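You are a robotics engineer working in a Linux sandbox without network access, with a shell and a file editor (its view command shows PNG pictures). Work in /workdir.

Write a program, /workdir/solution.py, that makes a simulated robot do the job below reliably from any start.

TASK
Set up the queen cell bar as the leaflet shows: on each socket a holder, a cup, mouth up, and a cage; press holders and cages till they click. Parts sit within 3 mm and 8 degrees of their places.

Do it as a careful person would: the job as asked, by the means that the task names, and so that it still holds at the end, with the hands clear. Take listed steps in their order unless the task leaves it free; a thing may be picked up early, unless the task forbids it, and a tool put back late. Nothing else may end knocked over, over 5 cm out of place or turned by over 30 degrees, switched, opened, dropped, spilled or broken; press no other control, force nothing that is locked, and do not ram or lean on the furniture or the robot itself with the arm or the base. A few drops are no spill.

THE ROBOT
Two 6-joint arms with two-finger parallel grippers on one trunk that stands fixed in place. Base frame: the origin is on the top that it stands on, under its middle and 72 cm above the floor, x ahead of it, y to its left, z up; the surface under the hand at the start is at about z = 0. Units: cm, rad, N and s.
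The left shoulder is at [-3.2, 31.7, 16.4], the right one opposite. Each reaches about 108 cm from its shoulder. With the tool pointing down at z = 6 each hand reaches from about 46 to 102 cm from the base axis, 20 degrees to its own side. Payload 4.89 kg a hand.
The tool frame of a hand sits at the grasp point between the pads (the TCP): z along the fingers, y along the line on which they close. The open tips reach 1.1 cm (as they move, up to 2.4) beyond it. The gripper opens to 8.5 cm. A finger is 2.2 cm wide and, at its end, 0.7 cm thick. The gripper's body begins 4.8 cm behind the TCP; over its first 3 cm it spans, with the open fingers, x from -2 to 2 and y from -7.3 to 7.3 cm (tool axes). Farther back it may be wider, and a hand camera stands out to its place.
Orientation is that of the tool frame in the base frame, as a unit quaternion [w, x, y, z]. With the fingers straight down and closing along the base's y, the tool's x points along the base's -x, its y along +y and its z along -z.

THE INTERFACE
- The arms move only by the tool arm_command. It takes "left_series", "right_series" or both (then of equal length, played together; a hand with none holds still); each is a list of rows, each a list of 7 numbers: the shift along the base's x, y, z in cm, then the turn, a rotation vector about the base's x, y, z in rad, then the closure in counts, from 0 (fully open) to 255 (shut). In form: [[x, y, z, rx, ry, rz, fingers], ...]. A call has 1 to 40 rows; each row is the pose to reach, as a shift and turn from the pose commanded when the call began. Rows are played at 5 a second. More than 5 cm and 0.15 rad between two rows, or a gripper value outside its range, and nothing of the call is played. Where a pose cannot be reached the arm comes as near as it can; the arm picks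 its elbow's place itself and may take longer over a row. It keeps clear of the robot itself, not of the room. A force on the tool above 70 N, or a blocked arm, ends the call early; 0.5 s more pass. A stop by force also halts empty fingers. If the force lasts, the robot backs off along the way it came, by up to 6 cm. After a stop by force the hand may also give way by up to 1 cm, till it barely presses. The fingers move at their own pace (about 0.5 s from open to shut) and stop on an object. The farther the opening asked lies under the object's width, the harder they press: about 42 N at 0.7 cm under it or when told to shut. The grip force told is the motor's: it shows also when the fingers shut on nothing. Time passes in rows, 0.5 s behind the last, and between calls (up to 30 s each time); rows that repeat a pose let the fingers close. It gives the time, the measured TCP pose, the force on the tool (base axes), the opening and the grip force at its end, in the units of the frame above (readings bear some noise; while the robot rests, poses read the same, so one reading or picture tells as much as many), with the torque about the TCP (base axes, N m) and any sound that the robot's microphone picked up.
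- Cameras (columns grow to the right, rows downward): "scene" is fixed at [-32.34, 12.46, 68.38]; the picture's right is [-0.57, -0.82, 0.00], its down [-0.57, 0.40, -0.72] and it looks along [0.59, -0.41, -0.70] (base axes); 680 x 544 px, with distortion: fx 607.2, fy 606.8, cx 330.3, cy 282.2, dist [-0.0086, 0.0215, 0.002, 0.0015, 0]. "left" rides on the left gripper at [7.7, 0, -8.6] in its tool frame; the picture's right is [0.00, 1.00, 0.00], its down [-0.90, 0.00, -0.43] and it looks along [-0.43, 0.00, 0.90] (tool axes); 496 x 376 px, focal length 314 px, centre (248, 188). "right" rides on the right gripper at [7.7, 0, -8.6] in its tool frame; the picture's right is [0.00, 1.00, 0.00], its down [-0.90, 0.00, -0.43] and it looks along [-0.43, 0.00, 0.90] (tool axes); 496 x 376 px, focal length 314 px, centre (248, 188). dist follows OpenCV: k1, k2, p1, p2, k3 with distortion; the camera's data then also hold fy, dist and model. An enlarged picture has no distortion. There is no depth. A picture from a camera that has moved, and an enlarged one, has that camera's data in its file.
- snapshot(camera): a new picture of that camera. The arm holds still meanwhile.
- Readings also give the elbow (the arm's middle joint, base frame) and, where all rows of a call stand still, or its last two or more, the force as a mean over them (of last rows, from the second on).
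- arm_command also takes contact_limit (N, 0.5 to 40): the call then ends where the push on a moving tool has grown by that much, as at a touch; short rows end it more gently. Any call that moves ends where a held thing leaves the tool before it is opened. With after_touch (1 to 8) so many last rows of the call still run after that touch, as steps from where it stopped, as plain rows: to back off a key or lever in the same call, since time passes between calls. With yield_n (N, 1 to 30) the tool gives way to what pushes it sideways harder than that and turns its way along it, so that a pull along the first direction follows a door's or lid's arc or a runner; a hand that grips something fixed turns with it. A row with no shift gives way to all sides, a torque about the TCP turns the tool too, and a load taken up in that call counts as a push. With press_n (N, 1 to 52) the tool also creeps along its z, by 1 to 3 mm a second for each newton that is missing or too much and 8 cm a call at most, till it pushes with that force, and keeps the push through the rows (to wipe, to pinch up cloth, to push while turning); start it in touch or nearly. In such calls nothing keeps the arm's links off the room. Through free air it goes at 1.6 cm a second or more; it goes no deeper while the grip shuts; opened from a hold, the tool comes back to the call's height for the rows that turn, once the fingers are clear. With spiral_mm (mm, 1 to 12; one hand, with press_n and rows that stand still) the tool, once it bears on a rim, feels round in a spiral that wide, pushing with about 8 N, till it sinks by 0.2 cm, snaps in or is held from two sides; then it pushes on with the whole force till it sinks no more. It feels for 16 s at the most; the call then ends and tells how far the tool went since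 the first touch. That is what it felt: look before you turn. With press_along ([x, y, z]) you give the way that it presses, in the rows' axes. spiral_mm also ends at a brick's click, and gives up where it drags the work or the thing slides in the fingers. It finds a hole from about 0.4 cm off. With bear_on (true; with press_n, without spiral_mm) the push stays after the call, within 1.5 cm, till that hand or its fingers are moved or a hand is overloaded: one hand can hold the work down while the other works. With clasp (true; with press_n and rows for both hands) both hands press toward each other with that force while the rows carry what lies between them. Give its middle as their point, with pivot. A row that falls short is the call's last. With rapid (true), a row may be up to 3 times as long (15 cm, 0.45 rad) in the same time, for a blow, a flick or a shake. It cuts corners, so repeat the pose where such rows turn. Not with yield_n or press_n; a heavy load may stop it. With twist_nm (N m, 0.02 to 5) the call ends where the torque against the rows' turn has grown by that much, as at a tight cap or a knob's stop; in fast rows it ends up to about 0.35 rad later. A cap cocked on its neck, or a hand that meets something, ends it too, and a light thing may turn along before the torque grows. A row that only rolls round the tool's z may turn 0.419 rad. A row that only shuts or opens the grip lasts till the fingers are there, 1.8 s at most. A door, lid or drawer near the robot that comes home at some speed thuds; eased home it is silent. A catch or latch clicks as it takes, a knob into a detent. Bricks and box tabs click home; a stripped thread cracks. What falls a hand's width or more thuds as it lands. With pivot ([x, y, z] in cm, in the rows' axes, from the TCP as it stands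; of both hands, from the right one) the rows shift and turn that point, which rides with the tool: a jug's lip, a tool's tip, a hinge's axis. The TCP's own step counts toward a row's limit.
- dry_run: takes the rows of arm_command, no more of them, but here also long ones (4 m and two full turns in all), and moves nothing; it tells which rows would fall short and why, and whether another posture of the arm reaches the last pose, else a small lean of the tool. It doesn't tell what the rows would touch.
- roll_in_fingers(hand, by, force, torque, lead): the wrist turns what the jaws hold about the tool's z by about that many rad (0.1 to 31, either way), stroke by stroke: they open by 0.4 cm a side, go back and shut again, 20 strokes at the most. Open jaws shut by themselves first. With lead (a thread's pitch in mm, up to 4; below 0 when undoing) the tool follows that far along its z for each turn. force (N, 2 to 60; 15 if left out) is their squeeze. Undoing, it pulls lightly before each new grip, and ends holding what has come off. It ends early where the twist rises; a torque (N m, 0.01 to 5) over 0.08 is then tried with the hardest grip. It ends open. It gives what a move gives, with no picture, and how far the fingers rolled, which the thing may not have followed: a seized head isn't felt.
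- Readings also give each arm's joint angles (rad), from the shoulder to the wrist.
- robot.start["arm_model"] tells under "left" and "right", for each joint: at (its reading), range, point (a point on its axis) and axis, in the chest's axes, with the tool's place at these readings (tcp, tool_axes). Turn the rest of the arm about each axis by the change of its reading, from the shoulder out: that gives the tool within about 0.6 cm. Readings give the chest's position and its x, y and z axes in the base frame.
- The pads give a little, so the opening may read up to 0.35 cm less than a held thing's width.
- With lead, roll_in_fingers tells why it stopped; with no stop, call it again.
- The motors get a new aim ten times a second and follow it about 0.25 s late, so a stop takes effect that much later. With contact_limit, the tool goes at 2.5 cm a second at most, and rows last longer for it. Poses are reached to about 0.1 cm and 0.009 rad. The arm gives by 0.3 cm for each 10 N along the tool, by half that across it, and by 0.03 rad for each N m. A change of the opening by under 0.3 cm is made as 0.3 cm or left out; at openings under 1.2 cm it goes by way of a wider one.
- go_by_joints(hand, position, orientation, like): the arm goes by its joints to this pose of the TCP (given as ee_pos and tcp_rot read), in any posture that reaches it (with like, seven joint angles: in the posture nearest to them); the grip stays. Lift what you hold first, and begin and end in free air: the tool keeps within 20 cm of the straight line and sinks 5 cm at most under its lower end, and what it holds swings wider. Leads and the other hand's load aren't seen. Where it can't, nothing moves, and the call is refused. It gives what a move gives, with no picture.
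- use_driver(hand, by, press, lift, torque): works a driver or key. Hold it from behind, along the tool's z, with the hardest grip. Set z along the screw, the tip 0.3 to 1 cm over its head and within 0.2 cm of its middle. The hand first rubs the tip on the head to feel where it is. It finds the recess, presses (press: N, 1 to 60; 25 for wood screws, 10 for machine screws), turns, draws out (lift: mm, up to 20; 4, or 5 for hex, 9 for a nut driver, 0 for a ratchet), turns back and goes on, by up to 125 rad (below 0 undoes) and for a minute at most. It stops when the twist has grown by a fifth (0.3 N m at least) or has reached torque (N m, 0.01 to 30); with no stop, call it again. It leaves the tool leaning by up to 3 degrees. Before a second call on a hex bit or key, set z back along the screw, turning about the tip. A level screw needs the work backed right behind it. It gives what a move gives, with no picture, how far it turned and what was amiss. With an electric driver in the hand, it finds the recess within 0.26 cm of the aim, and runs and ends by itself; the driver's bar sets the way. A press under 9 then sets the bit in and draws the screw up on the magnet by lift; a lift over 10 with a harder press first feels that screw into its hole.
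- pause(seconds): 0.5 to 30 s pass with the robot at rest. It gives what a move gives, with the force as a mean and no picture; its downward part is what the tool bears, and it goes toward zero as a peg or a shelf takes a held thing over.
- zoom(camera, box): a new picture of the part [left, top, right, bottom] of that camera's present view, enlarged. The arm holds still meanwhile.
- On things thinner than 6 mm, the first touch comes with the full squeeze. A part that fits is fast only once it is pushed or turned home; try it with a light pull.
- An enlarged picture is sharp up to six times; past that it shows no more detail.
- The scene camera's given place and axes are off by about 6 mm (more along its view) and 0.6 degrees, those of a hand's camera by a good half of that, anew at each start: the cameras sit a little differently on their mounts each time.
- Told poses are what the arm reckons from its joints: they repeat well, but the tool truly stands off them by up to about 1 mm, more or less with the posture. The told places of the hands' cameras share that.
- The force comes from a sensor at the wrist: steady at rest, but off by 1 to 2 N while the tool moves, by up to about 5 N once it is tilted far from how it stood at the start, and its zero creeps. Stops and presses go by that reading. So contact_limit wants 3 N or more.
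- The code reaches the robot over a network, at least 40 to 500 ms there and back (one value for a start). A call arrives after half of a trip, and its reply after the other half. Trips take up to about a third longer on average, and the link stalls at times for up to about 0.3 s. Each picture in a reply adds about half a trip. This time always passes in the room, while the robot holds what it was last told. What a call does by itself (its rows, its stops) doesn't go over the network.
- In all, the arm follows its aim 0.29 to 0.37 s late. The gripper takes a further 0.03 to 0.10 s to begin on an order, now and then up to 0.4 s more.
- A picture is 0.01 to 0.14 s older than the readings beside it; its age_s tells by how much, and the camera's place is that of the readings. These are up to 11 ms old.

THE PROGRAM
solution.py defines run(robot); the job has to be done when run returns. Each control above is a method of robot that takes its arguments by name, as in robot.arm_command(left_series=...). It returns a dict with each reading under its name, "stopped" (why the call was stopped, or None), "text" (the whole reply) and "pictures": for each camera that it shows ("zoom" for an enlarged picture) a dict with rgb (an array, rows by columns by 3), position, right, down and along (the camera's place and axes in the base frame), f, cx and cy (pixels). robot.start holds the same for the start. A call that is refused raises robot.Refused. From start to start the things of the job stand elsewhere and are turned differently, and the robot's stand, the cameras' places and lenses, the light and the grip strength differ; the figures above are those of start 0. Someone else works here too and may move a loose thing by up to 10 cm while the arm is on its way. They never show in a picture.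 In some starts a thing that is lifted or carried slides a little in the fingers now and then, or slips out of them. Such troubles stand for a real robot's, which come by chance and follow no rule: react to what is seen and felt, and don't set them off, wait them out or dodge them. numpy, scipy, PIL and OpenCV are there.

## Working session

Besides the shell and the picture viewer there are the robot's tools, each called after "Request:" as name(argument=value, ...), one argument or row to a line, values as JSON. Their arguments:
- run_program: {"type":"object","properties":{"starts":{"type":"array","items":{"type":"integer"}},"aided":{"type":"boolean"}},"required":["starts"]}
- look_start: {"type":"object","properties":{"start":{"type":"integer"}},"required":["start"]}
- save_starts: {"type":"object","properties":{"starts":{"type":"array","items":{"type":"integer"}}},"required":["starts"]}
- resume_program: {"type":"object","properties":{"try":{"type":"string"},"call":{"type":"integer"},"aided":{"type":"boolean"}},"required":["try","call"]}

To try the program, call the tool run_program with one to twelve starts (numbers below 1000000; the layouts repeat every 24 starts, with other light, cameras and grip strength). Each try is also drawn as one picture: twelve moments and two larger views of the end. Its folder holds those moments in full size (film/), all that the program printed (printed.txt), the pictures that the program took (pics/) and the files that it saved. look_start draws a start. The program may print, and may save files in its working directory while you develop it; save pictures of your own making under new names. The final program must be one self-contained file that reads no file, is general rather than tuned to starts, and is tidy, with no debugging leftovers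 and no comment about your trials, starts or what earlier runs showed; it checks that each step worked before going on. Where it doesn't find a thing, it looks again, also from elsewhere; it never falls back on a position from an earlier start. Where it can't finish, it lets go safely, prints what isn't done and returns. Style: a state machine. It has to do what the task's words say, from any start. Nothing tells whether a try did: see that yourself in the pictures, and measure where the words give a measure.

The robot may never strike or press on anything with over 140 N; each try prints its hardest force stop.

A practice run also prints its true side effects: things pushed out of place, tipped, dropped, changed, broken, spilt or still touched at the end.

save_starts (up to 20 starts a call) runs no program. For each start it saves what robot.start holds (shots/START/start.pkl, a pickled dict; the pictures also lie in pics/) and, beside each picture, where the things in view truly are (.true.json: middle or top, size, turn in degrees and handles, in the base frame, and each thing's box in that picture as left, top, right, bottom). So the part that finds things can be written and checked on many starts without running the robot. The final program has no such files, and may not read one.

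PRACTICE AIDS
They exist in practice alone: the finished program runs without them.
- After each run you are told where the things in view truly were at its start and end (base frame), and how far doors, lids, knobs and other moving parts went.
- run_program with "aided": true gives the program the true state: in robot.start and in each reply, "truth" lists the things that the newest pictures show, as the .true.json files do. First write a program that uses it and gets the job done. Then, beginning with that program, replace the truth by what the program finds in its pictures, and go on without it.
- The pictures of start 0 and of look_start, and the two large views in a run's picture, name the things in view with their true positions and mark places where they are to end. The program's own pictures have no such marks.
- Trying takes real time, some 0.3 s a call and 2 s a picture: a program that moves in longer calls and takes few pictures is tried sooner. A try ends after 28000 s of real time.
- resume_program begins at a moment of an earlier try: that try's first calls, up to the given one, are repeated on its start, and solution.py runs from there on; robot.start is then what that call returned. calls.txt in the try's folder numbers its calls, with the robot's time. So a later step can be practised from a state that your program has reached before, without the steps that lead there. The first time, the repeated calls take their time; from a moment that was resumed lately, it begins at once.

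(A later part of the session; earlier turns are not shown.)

Request:
run_program(
  starts=[48,49,50,51,52,53,54,55,56,57,58,59],
  aided=true,
)

```text
start 48: the program ran to its end; ended at 554 s after 374 calls; force stops 0; side effects: none; picture: runs/020_start48/film.png
truly, at the start (base frame, cm): cell cup middle [37.2, -16.5, 0.8], turned 161.0 degrees; cell cup middle [24.2, -31.5, 0.8], turned -85.0 degrees; cell cup middle [28.4, -3.5, 0.8], turned -58.0 degrees; cup holder middle [32.4, -4.6, 1.0], turned -80.0 degrees; cell cage middle [55.2, -27.2, 1.4], turned 161.0 degrees; cup holder middle [30.6, 0.5, 1.0], turned -1.0 degrees; cell cage middle [52.3, -36.2, 1.4], turned 4.0 degrees; cell cage middle [47.4, -21.7, 1.4], turned 160.0 degrees; cup holder middle [-4.7, -6.0, 1.0], turned -26.0 degrees; cell cage middle [46.0, -47.2, 1.4], turned -110.0 degrees; cell bar leaflet middle [52.3, -1.3, 13.3], turned -45.0 degrees; queen cell bar middle [27.2, -22.3, 4.2], turned -45.0 degrees
truly, at the end (base frame, cm): cell cup middle [29.4, -24.4, 5.8], turned -84.0 degrees; cell cup middle [33.6, -28.6, 5.8], turned -101.0 degrees; cup holder middle [29.4, -24.4, 4.7], turned -64.0 degrees; cell cage middle [20.9, -15.9, 6.2], turned 75.0 degrees; cup holder middle [25.1, -20.1, 4.7], turned -46.0 degrees; cell cage middle [25.1, -20.1, 6.2], turned 60.0 degrees; cell cage middle [33.6, -28.6, 6.2], turned 45.0 degrees; cup holder middle [33.6, -28.6, 4.7], turned -57.0 degrees; cell cage middle [29.3, -24.4, 6.2], turned 51.0 degrees

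start 49: the program ran to its end; ended at 850 s after 443 calls; force stops 0; side effects: none; picture: runs/020_start49/film.png
truly, at the start (base frame, cm): cell cup middle [31.5, 24.7, 0.8], turned 156.0 degrees; cell cup middle [48.5, 10.5, 0.8], turned 177.0 degrees; cell cup middle [36.5, -6.6, 0.8], turned 45.0 degrees; cell cup middle [36.6, 1.1, 0.8], turned -71.0 degrees; cup holder middle [15.0, 15.7, 1.0], turned -162.0 degrees; cup holder middle [41.6, -17.7, 1.0], turned -60.0 degrees; cell cage middle [34.1, -43.7, 1.4], turned 157.0 degrees; cup holder middle [20.4, 20.0, 1.0], turned -14.0 degrees; cell cage middle [18.1, -30.6, 1.4], turned -20.0 degrees; cup holder middle [46.8, -3.6, 1.0], turned -174.0 degrees; cell cage middle [16.5, -5.0, 1.4], turned 113.0 degrees; small straw skep middle [65.5, -60.0, 8.2], turned -90.0 degrees; cell bar leaflet middle [64.2, -17.5, 13.3], turned -93.0 degrees; queen cell bar middle [28.5, -10.0, 4.2], turned -90.0 degrees
truly, at the end (base frame, cm): cell cup middle [31.5, 24.7, 0.8], turned 156.0 degrees; cell cup middle [48.5, 10.5, 0.8], turned 177.0 degrees; cell cup middle [36.5, -6.6, 0.8], turned 45.0 degrees; cell cup middle [36.6, 1.1, 0.8], turned -71.0 degrees; cup holder middle [15.0, 15.7, 1.0], turned -162.0 degrees; cell cage middle [17.1, -49.6, 1.4], turned -92.0 degrees; cup holder middle [41.6, -17.7, 1.0], turned -60.0 degrees; cell cage middle [34.1, -43.7, 1.4], turned 157.0 degrees; cup holder middle [20.4, 20.0, 1.0], turned -14.0 degrees; cell cage middle [18.1, -30.6, 1.4], turned -20.0 degrees; cup holder middle [46.8, -3.6, 1.0], turned -174.0 degrees; cell cage middle [16.5, -5.0, 1.4], turned 113.0 degrees

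start 50: the program ran to its end; ended at 898 s after 528 calls; force stops 0; side effects: none; picture: runs/020_start50/film.png
truly, at the start (base frame, cm): cell cup middle [18.9, 12.5, 0.8], turned -123.0 degrees; cell cup middle [19.6, 22.8, 0.8], turned -176.0 degrees; cell cup middle [49.1, 2.5, 0.8], turned -173.0 degrees; cell cup middle [29.4, 22.6, 0.8], turned 141.0 degrees; cup holder middle [22.2, 32.3, 1.0], turned 53.0 degrees; cell cage middle [12.7, -2.5, 1.4], turned 64.0 degrees; cup holder middle [36.2, 24.9, 1.0], turned -81.0 degrees; cell cage middle [20.4, -19.4, 1.4], turned -27.0 degrees; cup holder middle [36.8, -5.7, 1.0], turned 56.0 degrees; cell cage middle [43.8, -9.4, 1.4], turned 44.0 degrees; cup holder middle [13.3, 6.2, 1.0], turned -57.0 degrees; cell cage middle [36.0, -15.1, 1.4], turned -33.0 degrees; cell bar leaflet middle [64.5, 1.9, 13.3], turned -95.0 degrees; queen cell bar middle [28.5, 0.0, 4.2], turned -90.0 degrees
truly, at the end (base frame, cm): cell cup middle [28.4, 9.0, 5.8], turned -153.0 degrees; cell cup middle [28.5, -3.0, 5.8], turned 139.0 degrees; cell cup middle [28.5, 3.0, 5.8], turned -158.0 degrees; cell cup middle [28.5, -9.0, 5.8], turned 96.0 degrees; cup holder middle [28.5, -3.0, 4.7], turned 36.0 degrees; cell cage middle [28.5, -9.0, 6.2], turned 124.0 degrees; cup holder middle [28.5, -9.0, 4.7], turned 110.0 degrees; cell cage middle [28.5, -3.0, 6.2], turned 180.0 degrees; cup holder middle [28.5, 9.0, 4.7], turned 11.0 degrees; cell cage middle [28.5, 3.0, 6.2], turned 105.0 degrees; cup holder middle [28.5, 3.0, 4.7], turned -42.0 degrees; cell cage middle [28.5, 9.0, 6.2], turned 180.0 degrees

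start 51: the program ran to its end; ended at 578 s after 380 calls; force stops 0; side effects: none; picture: runs/020_start51/film.png
truly, at the start (base frame, cm): cell cup middle [32.9, -17.4, 0.8], turned -12.0 degrees; cell cup middle [25.1, -2.6, 0.8], turned 146.0 degrees; cell cup middle [15.2, -25.1, 0.8], turned 148.0 degrees; cup holder middle [0.0, -26.2, 1.0], turned 88.0 degrees; cell cage middle [49.9, -47.4, 1.4], turned -12.0 degrees; cup holder middle [0.3, -19.9, 1.0], turned 148.0 degrees; cell cage middle [37.3, -42.0, 1.4], turned 0.0 degrees; cup holder middle [6.5, -25.7, 1.0], turned 90.0 degrees; cell cage middle [56.7, -40.3, 1.4], turned 16.0 degrees; cup holder middle [22.8, -6.5, 1.0], turned -30.0 degrees; cell cage middle [20.9, -34.8, 1.4], turned 77.0 degrees; cell bar leaflet middle [40.6, 3.0, 13.3], turned -37.0 degrees; queen cell bar middle [27.2, -22.3, 4.2], turned -45.0 degrees
truly, at the end (base frame, cm): cell cup middle [29.3, -24.3, 5.9], turned -12.0 degrees; cell cup middle [33.6, -28.6, 5.8], turned 131.0 degrees; cell cup middle [20.9, -15.9, 5.8], turned 178.0 degrees; cup holder middle [25.1, -20.1, 4.7], turned 72.0 degrees; cell cage middle [20.9, -15.9, 6.2], turned 60.0 degrees; cup holder middle [29.3, -24.3, 4.8], turned -151.0 degrees; cell cage middle [29.3, -24.4, 6.2], turned 45.0 degrees; cup holder middle [20.9, -15.9, 4.7], turned 75.0 degrees; cell cage middle [25.1, -20.1, 6.2], turned 33.0 degrees; cup holder middle [33.6, -28.6, 4.7], turned -60.0 degrees; cell cage middle [33.6, -28.6, 6.2], turned 45.0 degrees

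start 52: the program ran to its end; ended at 735 s after 406 calls; force stops 0; side effects: none; picture: runs/020_start52/film.png
truly, at the start (base frame, cm): cell cup middle [42.0, -9.7, 0.8], turned 179.0 degrees; cell cup middle [33.0, -1.8, 0.8], turned -154.0 degrees; cell cup middle [26.2, 6.0, 0.8], turned -32.0 degrees; cell cup middle [26.6, -11.6, 0.8], turned 8.0 degrees; cup holder middle [36.6, -18.9, 1.0], turned -9.0 degrees; cell cage middle [45.7, -40.0, 1.4], turned 21.0 degrees; cup holder middle [17.2, -4.2, 1.0], turned 169.0 degrees; cell cage middle [37.1, -51.0, 1.4], turned 151.0 degrees; cup holder middle [11.3, -25.9, 1.0], turned -62.0 degrees; cell cage middle [41.4, -21.6, 1.4], turned -127.0 degrees; cup holder middle [-9.8, -11.4, 1.0], turned -54.0 degrees; cell bar leaflet middle [52.4, -0.9, 13.3], turned -42.0 degrees; queen cell bar middle [27.2, -22.3, 4.2], turned -45.0 degrees
truly, at the end (base frame, cm): cell cup middle [29.4, -24.4, 5.8], turned 167.0 degrees; cell cup middle [33.6, -28.6, 5.8], turned -168.0 degrees; cell cup middle [20.9, -15.8, 5.8], turned 23.0 degrees; cup holder middle [20.9, -15.8, 4.7], turned 36.0 degrees; cell cage middle [29.3, -24.3, 6.2], turned 46.0 degrees; cup holder middle [29.3, -24.3, 4.7], turned 140.0 degrees; cell cage middle [20.9, -15.8, 6.2], turned 43.0 degrees; cup holder middle [25.1, -20.1, 4.8], turned -31.0 degrees; cell cage middle [25.1, -20.1, 6.2], turned 31.0 degrees; cup holder middle [33.6, -28.6, 4.7], turned -83.0 degrees; cell cage middle [33.6, -28.6, 6.2], turned -11.0 degrees

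start 53: the program ran to its end; ended at 604 s after 364 calls; force stops 0; side effects: none; picture: runs/020_start53/film.png
truly, at the start (base frame, cm): cell cup middle [39.5, 45.0, 0.8], turned 159.0 degrees; cell cup middle [46.2, 11.1, 0.8], turned 86.0 degrees; cell cup middle [43.1, 17.7, 0.8], turned 113.0 degrees; cell cup middle [11.6, 16.1, 0.8], turned 26.0 degrees; cup holder middle [33.3, 33.2, 1.0], turned 41.0 degrees; cell cage middle [11.6, 2.3, 1.4], turned 79.0 degrees; cup holder middle [20.1, 12.5, 1.0], turned 97.0 degrees; cell cage middle [32.8, -23.6, 1.4], turned 3.0 degrees; cup holder middle [28.2, 35.0, 1.0], turned 120.0 degrees; cell cage middle [36.7, -9.8, 1.4], turned -19.0 degrees; cup holder middle [8.8, 31.3, 1.0], turned -125.0 degrees; cell cage middle [22.0, -19.4, 1.4], turned -15.0 degrees; queen cell bar middle [28.5, 5.0, 4.2], turned -90.0 degrees; cell bar leaflet middle [62.1, 13.2, 13.3], turned -79.0 degrees
truly, at the end (base frame, cm): cell cup middle [28.4, -3.9, 5.8], turned 144.0 degrees; cell cup middle [28.4, 2.1, 5.8], turned -4.0 degrees; cell cage middle [28.5, -4.0, 6.2], turned -180.0 degrees; cell cage middle [28.5, 2.0, 6.2], turned -180.0 degrees; cup holder middle [28.5, 2.0, 4.7], turned -30.0 degrees; cell cage middle [28.5, 14.0, 6.2], turned -78.0 degrees; cup holder middle [28.4, -4.0, 4.7], turned 129.0 degrees; cell cage middle [28.5, 8.0, 6.2], turned -180.0 degrees

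start 54: the program ran to its end; ended at 581 s after 359 calls; force stops 0; side effects: none; picture: runs/020_start54/film.png
truly, at the start (base frame, cm): cell cup middle [41.6, -2.6, 0.8], turned -78.0 degrees; cell cup middle [4.4, 10.0, 0.8], turned -72.0 degrees; cell cup middle [37.8, 15.5, 0.8], turned 104.0 degrees; cell cup middle [43.1, 13.4, 0.8], turned -15.0 degrees; cell cage middle [38.1, -15.0, 1.4], turned -115.0 degrees; cup holder middle [33.8, 30.1, 1.0], turned 33.0 degrees; cell cage middle [18.8, -11.6, 1.4], turned 132.0 degrees; cup holder middle [20.6, 16.2, 1.0], turned 139.0 degrees; cell cage middle [5.3, -12.1, 1.4], turned 148.0 degrees; cup holder middle [19.7, 10.7, 1.0], turned -146.0 degrees; cell cage middle [9.8, -25.7, 1.4], turned 46.0 degrees; cell bar leaflet middle [65.2, 7.0, 13.3], turned -94.0 degrees; queen cell bar middle [28.5, 5.0, 4.2], turned -90.0 degrees
truly, at the end (base frame, cm): cell cup middle [28.5, -4.0, 5.8], turned -118.0 degrees; cell cup middle [28.5, 2.0, 5.8], turned -45.0 degrees; cup holder middle [28.5, -4.0, 4.7], turned -23.0 degrees; cell cage middle [28.5, 14.0, 6.2], turned 0.0 degrees; cell cage middle [28.5, 2.0, 6.2], turned 0.0 degrees; cup holder middle [28.5, 2.0, 4.7], turned 158.0 degrees; cell cage middle [28.5, -4.0, 6.2], turned 169.0 degrees; cell cage middle [28.5, 8.0, 6.2], turned -180.0 degrees

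start 55: the program ran to its end; ended at 580 s after 373 calls; force stops 0; side effects: none; picture: runs/020_start55/film.png
truly, at the start (base frame, cm): cell cup middle [38.1, 7.5, 0.8], turned 178.0 degrees; cell cup middle [25.5, 35.9, 0.8], turned 158.0 degrees; cell cup middle [35.0, 29.3, 0.8], turned 16.0 degrees; cell cup middle [37.7, -9.2, 0.8], turned 93.0 degrees; cup holder middle [10.2, -1.8, 1.0], turned 30.0 degrees; cell cage middle [38.9, -16.1, 1.4], turned -39.0 degrees; cup holder middle [18.3, 15.0, 1.0], turned 94.0 degrees; cell cage middle [12.7, -9.5, 1.4], turned 28.0 degrees; cup holder middle [3.7, 14.8, 1.0], turned -44.0 degrees; cell cage middle [17.4, 7.1, 1.4], turned -60.0 degrees; cup holder middle [42.1, 20.1, 1.0], turned -59.0 degrees; cell cage middle [21.6, -22.3, 1.4], turned 40.0 degrees; cell bar leaflet middle [60.7, -3.9, 13.3], turned -100.0 degrees; queen cell bar middle [28.5, 0.0, 4.2], turned -90.0 degrees; small straw skep middle [65.5, -50.0, 8.2], turned -90.0 degrees
truly, at the end (base frame, cm): cell cup middle [28.5, -9.0, 5.8], turned 172.0 degrees; cell cup middle [28.5, -3.0, 5.9], turned -30.0 degrees; cup holder middle [28.5, -9.0, 4.7], turned 30.0 degrees; cell cage middle [28.5, -3.0, 6.2], turned 0.0 degrees; cell cage middle [28.5, 9.0, 6.2], turned 180.0 degrees; cup holder middle [28.5, -3.0, 4.8], turned -13.0 degrees; cell cage middle [28.5, 3.0, 6.2], turned -180.0 degrees; cell cage middle [28.5, -9.0, 6.2], turned -20.0 degrees

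start 56: the program ran to its end; ended at 864 s after 407 calls; force stops 0; side effects: none; picture: runs/020_start56/film.png
truly, at the start (base frame, cm): cell cup middle [4.6, -6.6, 0.8], turned -143.0 degrees; cell cup middle [-2.4, -12.5, 0.8], turned 152.0 degrees; cell cup middle [30.4, -9.6, 0.8], turned -103.0 degrees; cell cup middle [7.4, -9.7, 0.8], turned -27.0 degrees; cup holder middle [37.3, -11.3, 1.0], turned -119.0 degrees; cell cage middle [24.4, -35.2, 1.4], turned 7.0 degrees; cup holder middle [17.9, 5.1, 1.0], turned -62.0 degrees; cup holder middle [1.3, -26.0, 1.0], turned 158.0 degrees; cell cage middle [11.4, -20.1, 1.4], turned -14.0 degrees; cup holder middle [34.6, -14.5, 1.0], turned 154.0 degrees; cell cage middle [60.3, -28.9, 1.4], turned -38.0 degrees; cell bar leaflet middle [50.3, 2.8, 13.3], turned -55.0 degrees; queen cell bar middle [27.2, -22.3, 4.2], turned -45.0 degrees
truly, at the end (base frame, cm): cell cup middle [33.6, -28.7, 5.8], turned -36.0 degrees; cell cup middle [29.3, -24.4, 5.8], turned -149.0 degrees; cell cup middle [20.9, -16.0, 5.8], turned -103.0 degrees; cell cup middle [25.1, -20.2, 5.9], turned 50.0 degrees; cup holder middle [20.8, -16.0, 4.7], turned -150.0 degrees; cell cage middle [29.3, -24.4, 6.2], turned 82.0 degrees; cup holder middle [33.6, -28.7, 4.7], turned -32.0 degrees; cell cage middle [33.6, -28.7, 6.2], turned 19.0 degrees; cup holder middle [29.3, -24.4, 4.7], turned 143.0 degrees; cell cage middle [20.8, -15.9, 6.2], turned -149.0 degrees; cup holder middle [25.1, -20.2, 4.8], turned 139.0 degrees; cell cage middle [25.1, -20.2, 6.2], turned 34.0 degrees

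start 57: the program ran to its end; ended at 592 s after 379 calls; force stops 0; side effects: none; picture: runs/020_start57/film.png
truly, at the start (base frame, cm): cell cup middle [23.8, -4.3, 0.8], turned 86.0 degrees; cell cup middle [7.0, -11.7, 0.8], turned 120.0 degrees; cup holder middle [15.4, -0.7, 1.0], turned -18.0 degrees; cell cage middle [38.4, -49.9, 1.4], turned -177.0 degrees; cup holder middle [38.8, -22.1, 1.0], turned 71.0 degrees; cell cage middle [18.7, -32.1, 1.4], turned 158.0 degrees; cup holder middle [10.5, -5.6, 1.0], turned 13.0 degrees; cell cage middle [38.2, -15.3, 1.4], turned 49.0 degrees; cup holder middle [11.7, 8.5, 1.0], turned -89.0 degrees; cell cage middle [28.8, -11.1, 1.4], turned 118.0 degrees; cell bar leaflet middle [55.3, -4.1, 13.3], turned -33.0 degrees; queen cell bar middle [27.2, -22.3, 4.2], turned -45.0 degrees
truly, at the end (base frame, cm): cell cup middle [33.6, -28.6, 5.8], turned -149.0 degrees; cell cup middle [29.4, -24.3, 5.8], turned 105.0 degrees; cell cage middle [20.9, -15.9, 6.2], turned 72.0 degrees; cell cage middle [25.1, -20.1, 6.2], turned 48.0 degrees; cup holder middle [33.6, -28.6, 4.7], turned -32.0 degrees; cell cage middle [33.6, -28.6, 6.2], turned 45.0 degrees; cup holder middle [29.3, -24.4, 4.7], turned -59.0 degrees; cell cage middle [29.3, -24.4, 6.2], turned 45.0 degrees

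start 58: the program ran to its end; ended at 674 s after 344 calls; force stops 0; side effects: none; picture: runs/020_start58/film.png
truly, at the start (base frame, cm): cell cup middle [32.4, 15.7, 0.8], turned -60.0 degrees; cell cup middle [10.1, 3.4, 0.8], turned -25.0 degrees; cell cup middle [17.6, -1.6, 0.8], turned -145.0 degrees; cell cup middle [15.4, 22.2, 0.8], turned 19.0 degrees; cup holder middle [3.1, 19.0, 1.0], turned 115.0 degrees; cell cage middle [29.7, -17.8, 1.4], turned -75.0 degrees; cup holder middle [25.2, 23.9, 1.0], turned 65.0 degrees; cell cage middle [39.1, -13.4, 1.4], turned 60.0 degrees; cell cage middle [22.8, -34.1, 1.4], turned -164.0 degrees; cup holder middle [30.2, 27.9, 1.0], turned 141.0 degrees; cell cage middle [33.1, -30.4, 1.4], turned -43.0 degrees; cell bar leaflet middle [61.1, -12.3, 13.3], turned -92.0 degrees; queen cell bar middle [23.5, 0.0, 4.2], turned -90.0 degrees
truly, at the end (base frame, cm): cell cup middle [23.5, -9.0, 5.8], turned -40.0 degrees; cell cup middle [23.4, -3.0, 5.8], turned -146.0 degrees; cup holder middle [23.5, -3.0, 4.7], turned 40.0 degrees; cell cage middle [23.5, 3.0, 6.2], turned 0.0 degrees; cell cage middle [23.5, 9.0, 6.2], turned 180.0 degrees; cup holder middle [23.5, -9.0, 4.7], turned -54.0 degrees; cell cage middle [23.5, -9.0, 6.2], turned -169.0 degrees; cell cage middle [23.5, -3.0, 6.2], turned -165.0 degrees

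start 59: the program ran to its end; ended at 682 s after 410 calls; force stops 0; side effects: none; picture: runs/020_start59/film.png
truly, at the start (base frame, cm): cell cup middle [7.1, -4.2, 0.8], turned 177.0 degrees; cell cup middle [18.7, -26.7, 0.8], turned 104.0 degrees; cell cup middle [40.7, -19.9, 0.8], turned 30.0 degrees; cell cup middle [29.9, -12.6, 0.8], turned 92.0 degrees; cup holder middle [23.9, -4.3, 1.0], turned -141.0 degrees; cell cage middle [49.2, -40.4, 1.4], turned 50.0 degrees; cup holder middle [8.0, -15.3, 1.0], turned 73.0 degrees; cell cage middle [44.5, -22.2, 1.4], turned 50.0 degrees; cell cage middle [40.7, -61.3, 1.4], turned 173.0 degrees; cup holder middle [31.0, -5.5, 1.0], turned 103.0 degrees; cell cage middle [30.9, -56.4, 1.4], turned -160.0 degrees; cell bar leaflet middle [51.1, -2.2, 13.3], turned -45.0 degrees; queen cell bar middle [27.2, -22.3, 4.2], turned -45.0 degrees
truly, at the end (base frame, cm): cell cup middle [33.6, -28.7, 5.8], turned -91.0 degrees; cell cup middle [29.3, -24.4, 5.8], turned 148.0 degrees; cup holder middle [25.1, -20.2, 4.7], turned -141.0 degrees; cell cage middle [29.3, -24.5, 6.2], turned 45.0 degrees; cup holder middle [33.6, -28.7, 4.7], turned 14.0 degrees; cell cage middle [25.1, -20.2, 6.2], turned 60.0 degrees; cup holder middle [20.9, -16.0, 4.7], turned -31.0 degrees; cell cage middle [20.9, -16.0, 6.2], turned 48.0 degrees; cup holder middle [29.3, -24.5, 4.7], turned 88.0 degrees; cell cage middle [33.6, -28.7, 6.2], turned 34.0 degrees
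```

```bash
cd /workdir && python3 sm.py 020
```

```text
020_start48 S28 H H H HRS c c c cRS?? G G G GRSF ++++ real 911 cpu 77 t547 #373
020_start49 S<PHANTOM 19 cage [28.45><PHANTOM 31 cage [ 28.5>25S138S129S<PHANTOM 308 cage [ 28.>139F ---- real 2201 cpu 1313 t844 #442
020_start50 S33 H H [H#108l(36,25)paDL?S14??] H HRS c [c#255r(49,2)<PHANTOM 259 cage [ 44.>pairv] c cRS???? G [G#353r(44,-9)pa$!rvS11?] [G#390r(13,-2)S?] G G [G#448r(10,-9)pa$!S5?] [G#464r(13,-6)pa$!S11?] G~ GRSF ++++ real 1372 cpu 167 t887 #526
020_start51 S30 H H H HRS c c c cRS???? G G G G~ GRSF ++++ real 928 cpu 81 t570 #379
020_start52 S32 H H H HRS c c c cRS???? G G~ G G~ G G~ GRSF ++++ real 1128 cpu 103 t728 #405
020_start53 S<PHANTOM 20 cup [39.45 >19 H H H HRS? c c c [c#223l(40,45)S6?] cRS???? G G G GRSF ++++ real 885 cpu 63 t593 #362
020_start54 S27 [H#39l(21,16)S] H H H HRS c c c cRS??? G G G G~ GRSF ++++ real 902 cpu 81 t572 #358
020_start55 S25 H H H HRS c c c cRS???? G G G G~ [G#330l(20,-24)pairvhvRSF] ++++ real 911 cpu 80 t568 #370
020_start56 S24 H H H HRS c c c cRS?? G [G#281r(24,-35)pa$!rvS3] [G#303r(22,-43)pairvhv] G~ G G~ GRSF ++++ real 1226 cpu 75 t853 #406
020_start57 S23 H H H HRS c c c cRS???? G G G~ G G~ GRSF ++++ real 901 cpu 69 t584 #378
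020_start58 S26 H H H HRS c c c cRS???? G G G G~ GRSF ++++ real 1000 cpu 73 t662 #343
020_start59 S25 H H [H#103l(8,-15)paDL?S8?] H H~ HRS c c c cRS???? G G G~ G G~ GRSF ++++ real 1048 cpu 93 t675 #409
```

```bash
cd /workdir && ls && ls runs | tail -15 && wc src/* && cat mk.sh && python3 sm.py 020
```

```text
__pycache__
dbg.py
dev.py
ed.py
ex
lay.py
mk.sh
mont.py
pics
runs
seg.sh
shots
sm.py
solution.py
src
start0
v
view.py
018_start38
018_start45
019_start30
020_start48
020_start49
020_start50
020_start51
020_start52
020_start53
020_start54
020_start55
020_start56
020_start57
020_start58
020_start59
  179   867  6630 src/00_head.py
  317  2036 16446 src/10_room.py
  278  1889 13992 src/20_plan.py
  465  2914 24235 src/30_vision.py
  143   773  7335 src/40_hand.py
  547  2719 26200 src/50_job.py
 1929 11198 94838 total
#!/bin/sh
cd /workdir; if [ "$1" = final ]; then cat src/*.py > solution.py; else cat src/*.py dbg.py $@ > solution.py; fi; python3 -m py_compile solution.py; date
020_start48 S28 H H H HRS c c c cRS?? G G G GRSF ++++ real 911 cpu 77 t547 #373
020_start49 S<PHANTOM 19 cage [28.45><PHANTOM 31 cage [ 28.5>25S138S129S<PHANTOM 308 cage [ 28.>139F ---- real 2201 cpu 1313 t844 #442
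020_start50 S33 H H [H#108l(36,25)paDL?S14??] H HRS c [c#255r(49,2)<PHANTOM 259 cage [ 44.>pairv] c cRS???? G [G#353r(44,-9)pa$!rvS11?] [G#390r(13,-2)S?] G G [G#448r(10,-9)pa$!S5?] [G#464r(13,-6)pa$!S11?] G~ GRSF ++++ real 1372 cpu 167 t887 #526
020_start51 S30 H H H HRS c c c cRS???? G G G G~ GRSF ++++ real 928 cpu 81 t570 #379
020_start52 S32 H H H HRS c c c cRS???? G G~ G G~ G G~ GRSF ++++ real 1128 cpu 103 t728 #405
020_start53 S<PHANTOM 20 cup [39.45 >19 H H H HRS? c c c [c#223l(40,45)S6?] cRS???? G G G GRSF ++++ real 885 cpu 63 t593 #362
020_start54 S27 [H#39l(21,16)S] H H H HRS c c c cRS??? G G G G~ GRSF ++++ real 902 cpu 81 t572 #358
020_start55 S25 H H H HRS c c c cRS???? G G G G~ [G#330l(20,-24)pairvhvRSF] ++++ real 911 cpu 80 t568 #370
020_start56 S24 H H H HRS c c c cRS?? G [G#281r(24,-35)pa$!rvS3] [G#303r(22,-43)pairvhv] G~ G G~ GRSF ++++ real 1226 cpu 75 t853 #406
020_start57 S23 H H H HRS c c c cRS???? G G G~ G G~ GRSF ++++ real 901 cpu 69 t584 #378
020_start58 S26 H H H HRS c c c cRS???? G G G G~ GRSF ++++ real 1000 cpu 73 t662 #343
020_start59 S25 H H [H#103l(8,-15)paDL?S8?] H H~ HRS c c c cRS???? G G G~ G G~ GRSF ++++ real 1048 cpu 93 t675 #409
```

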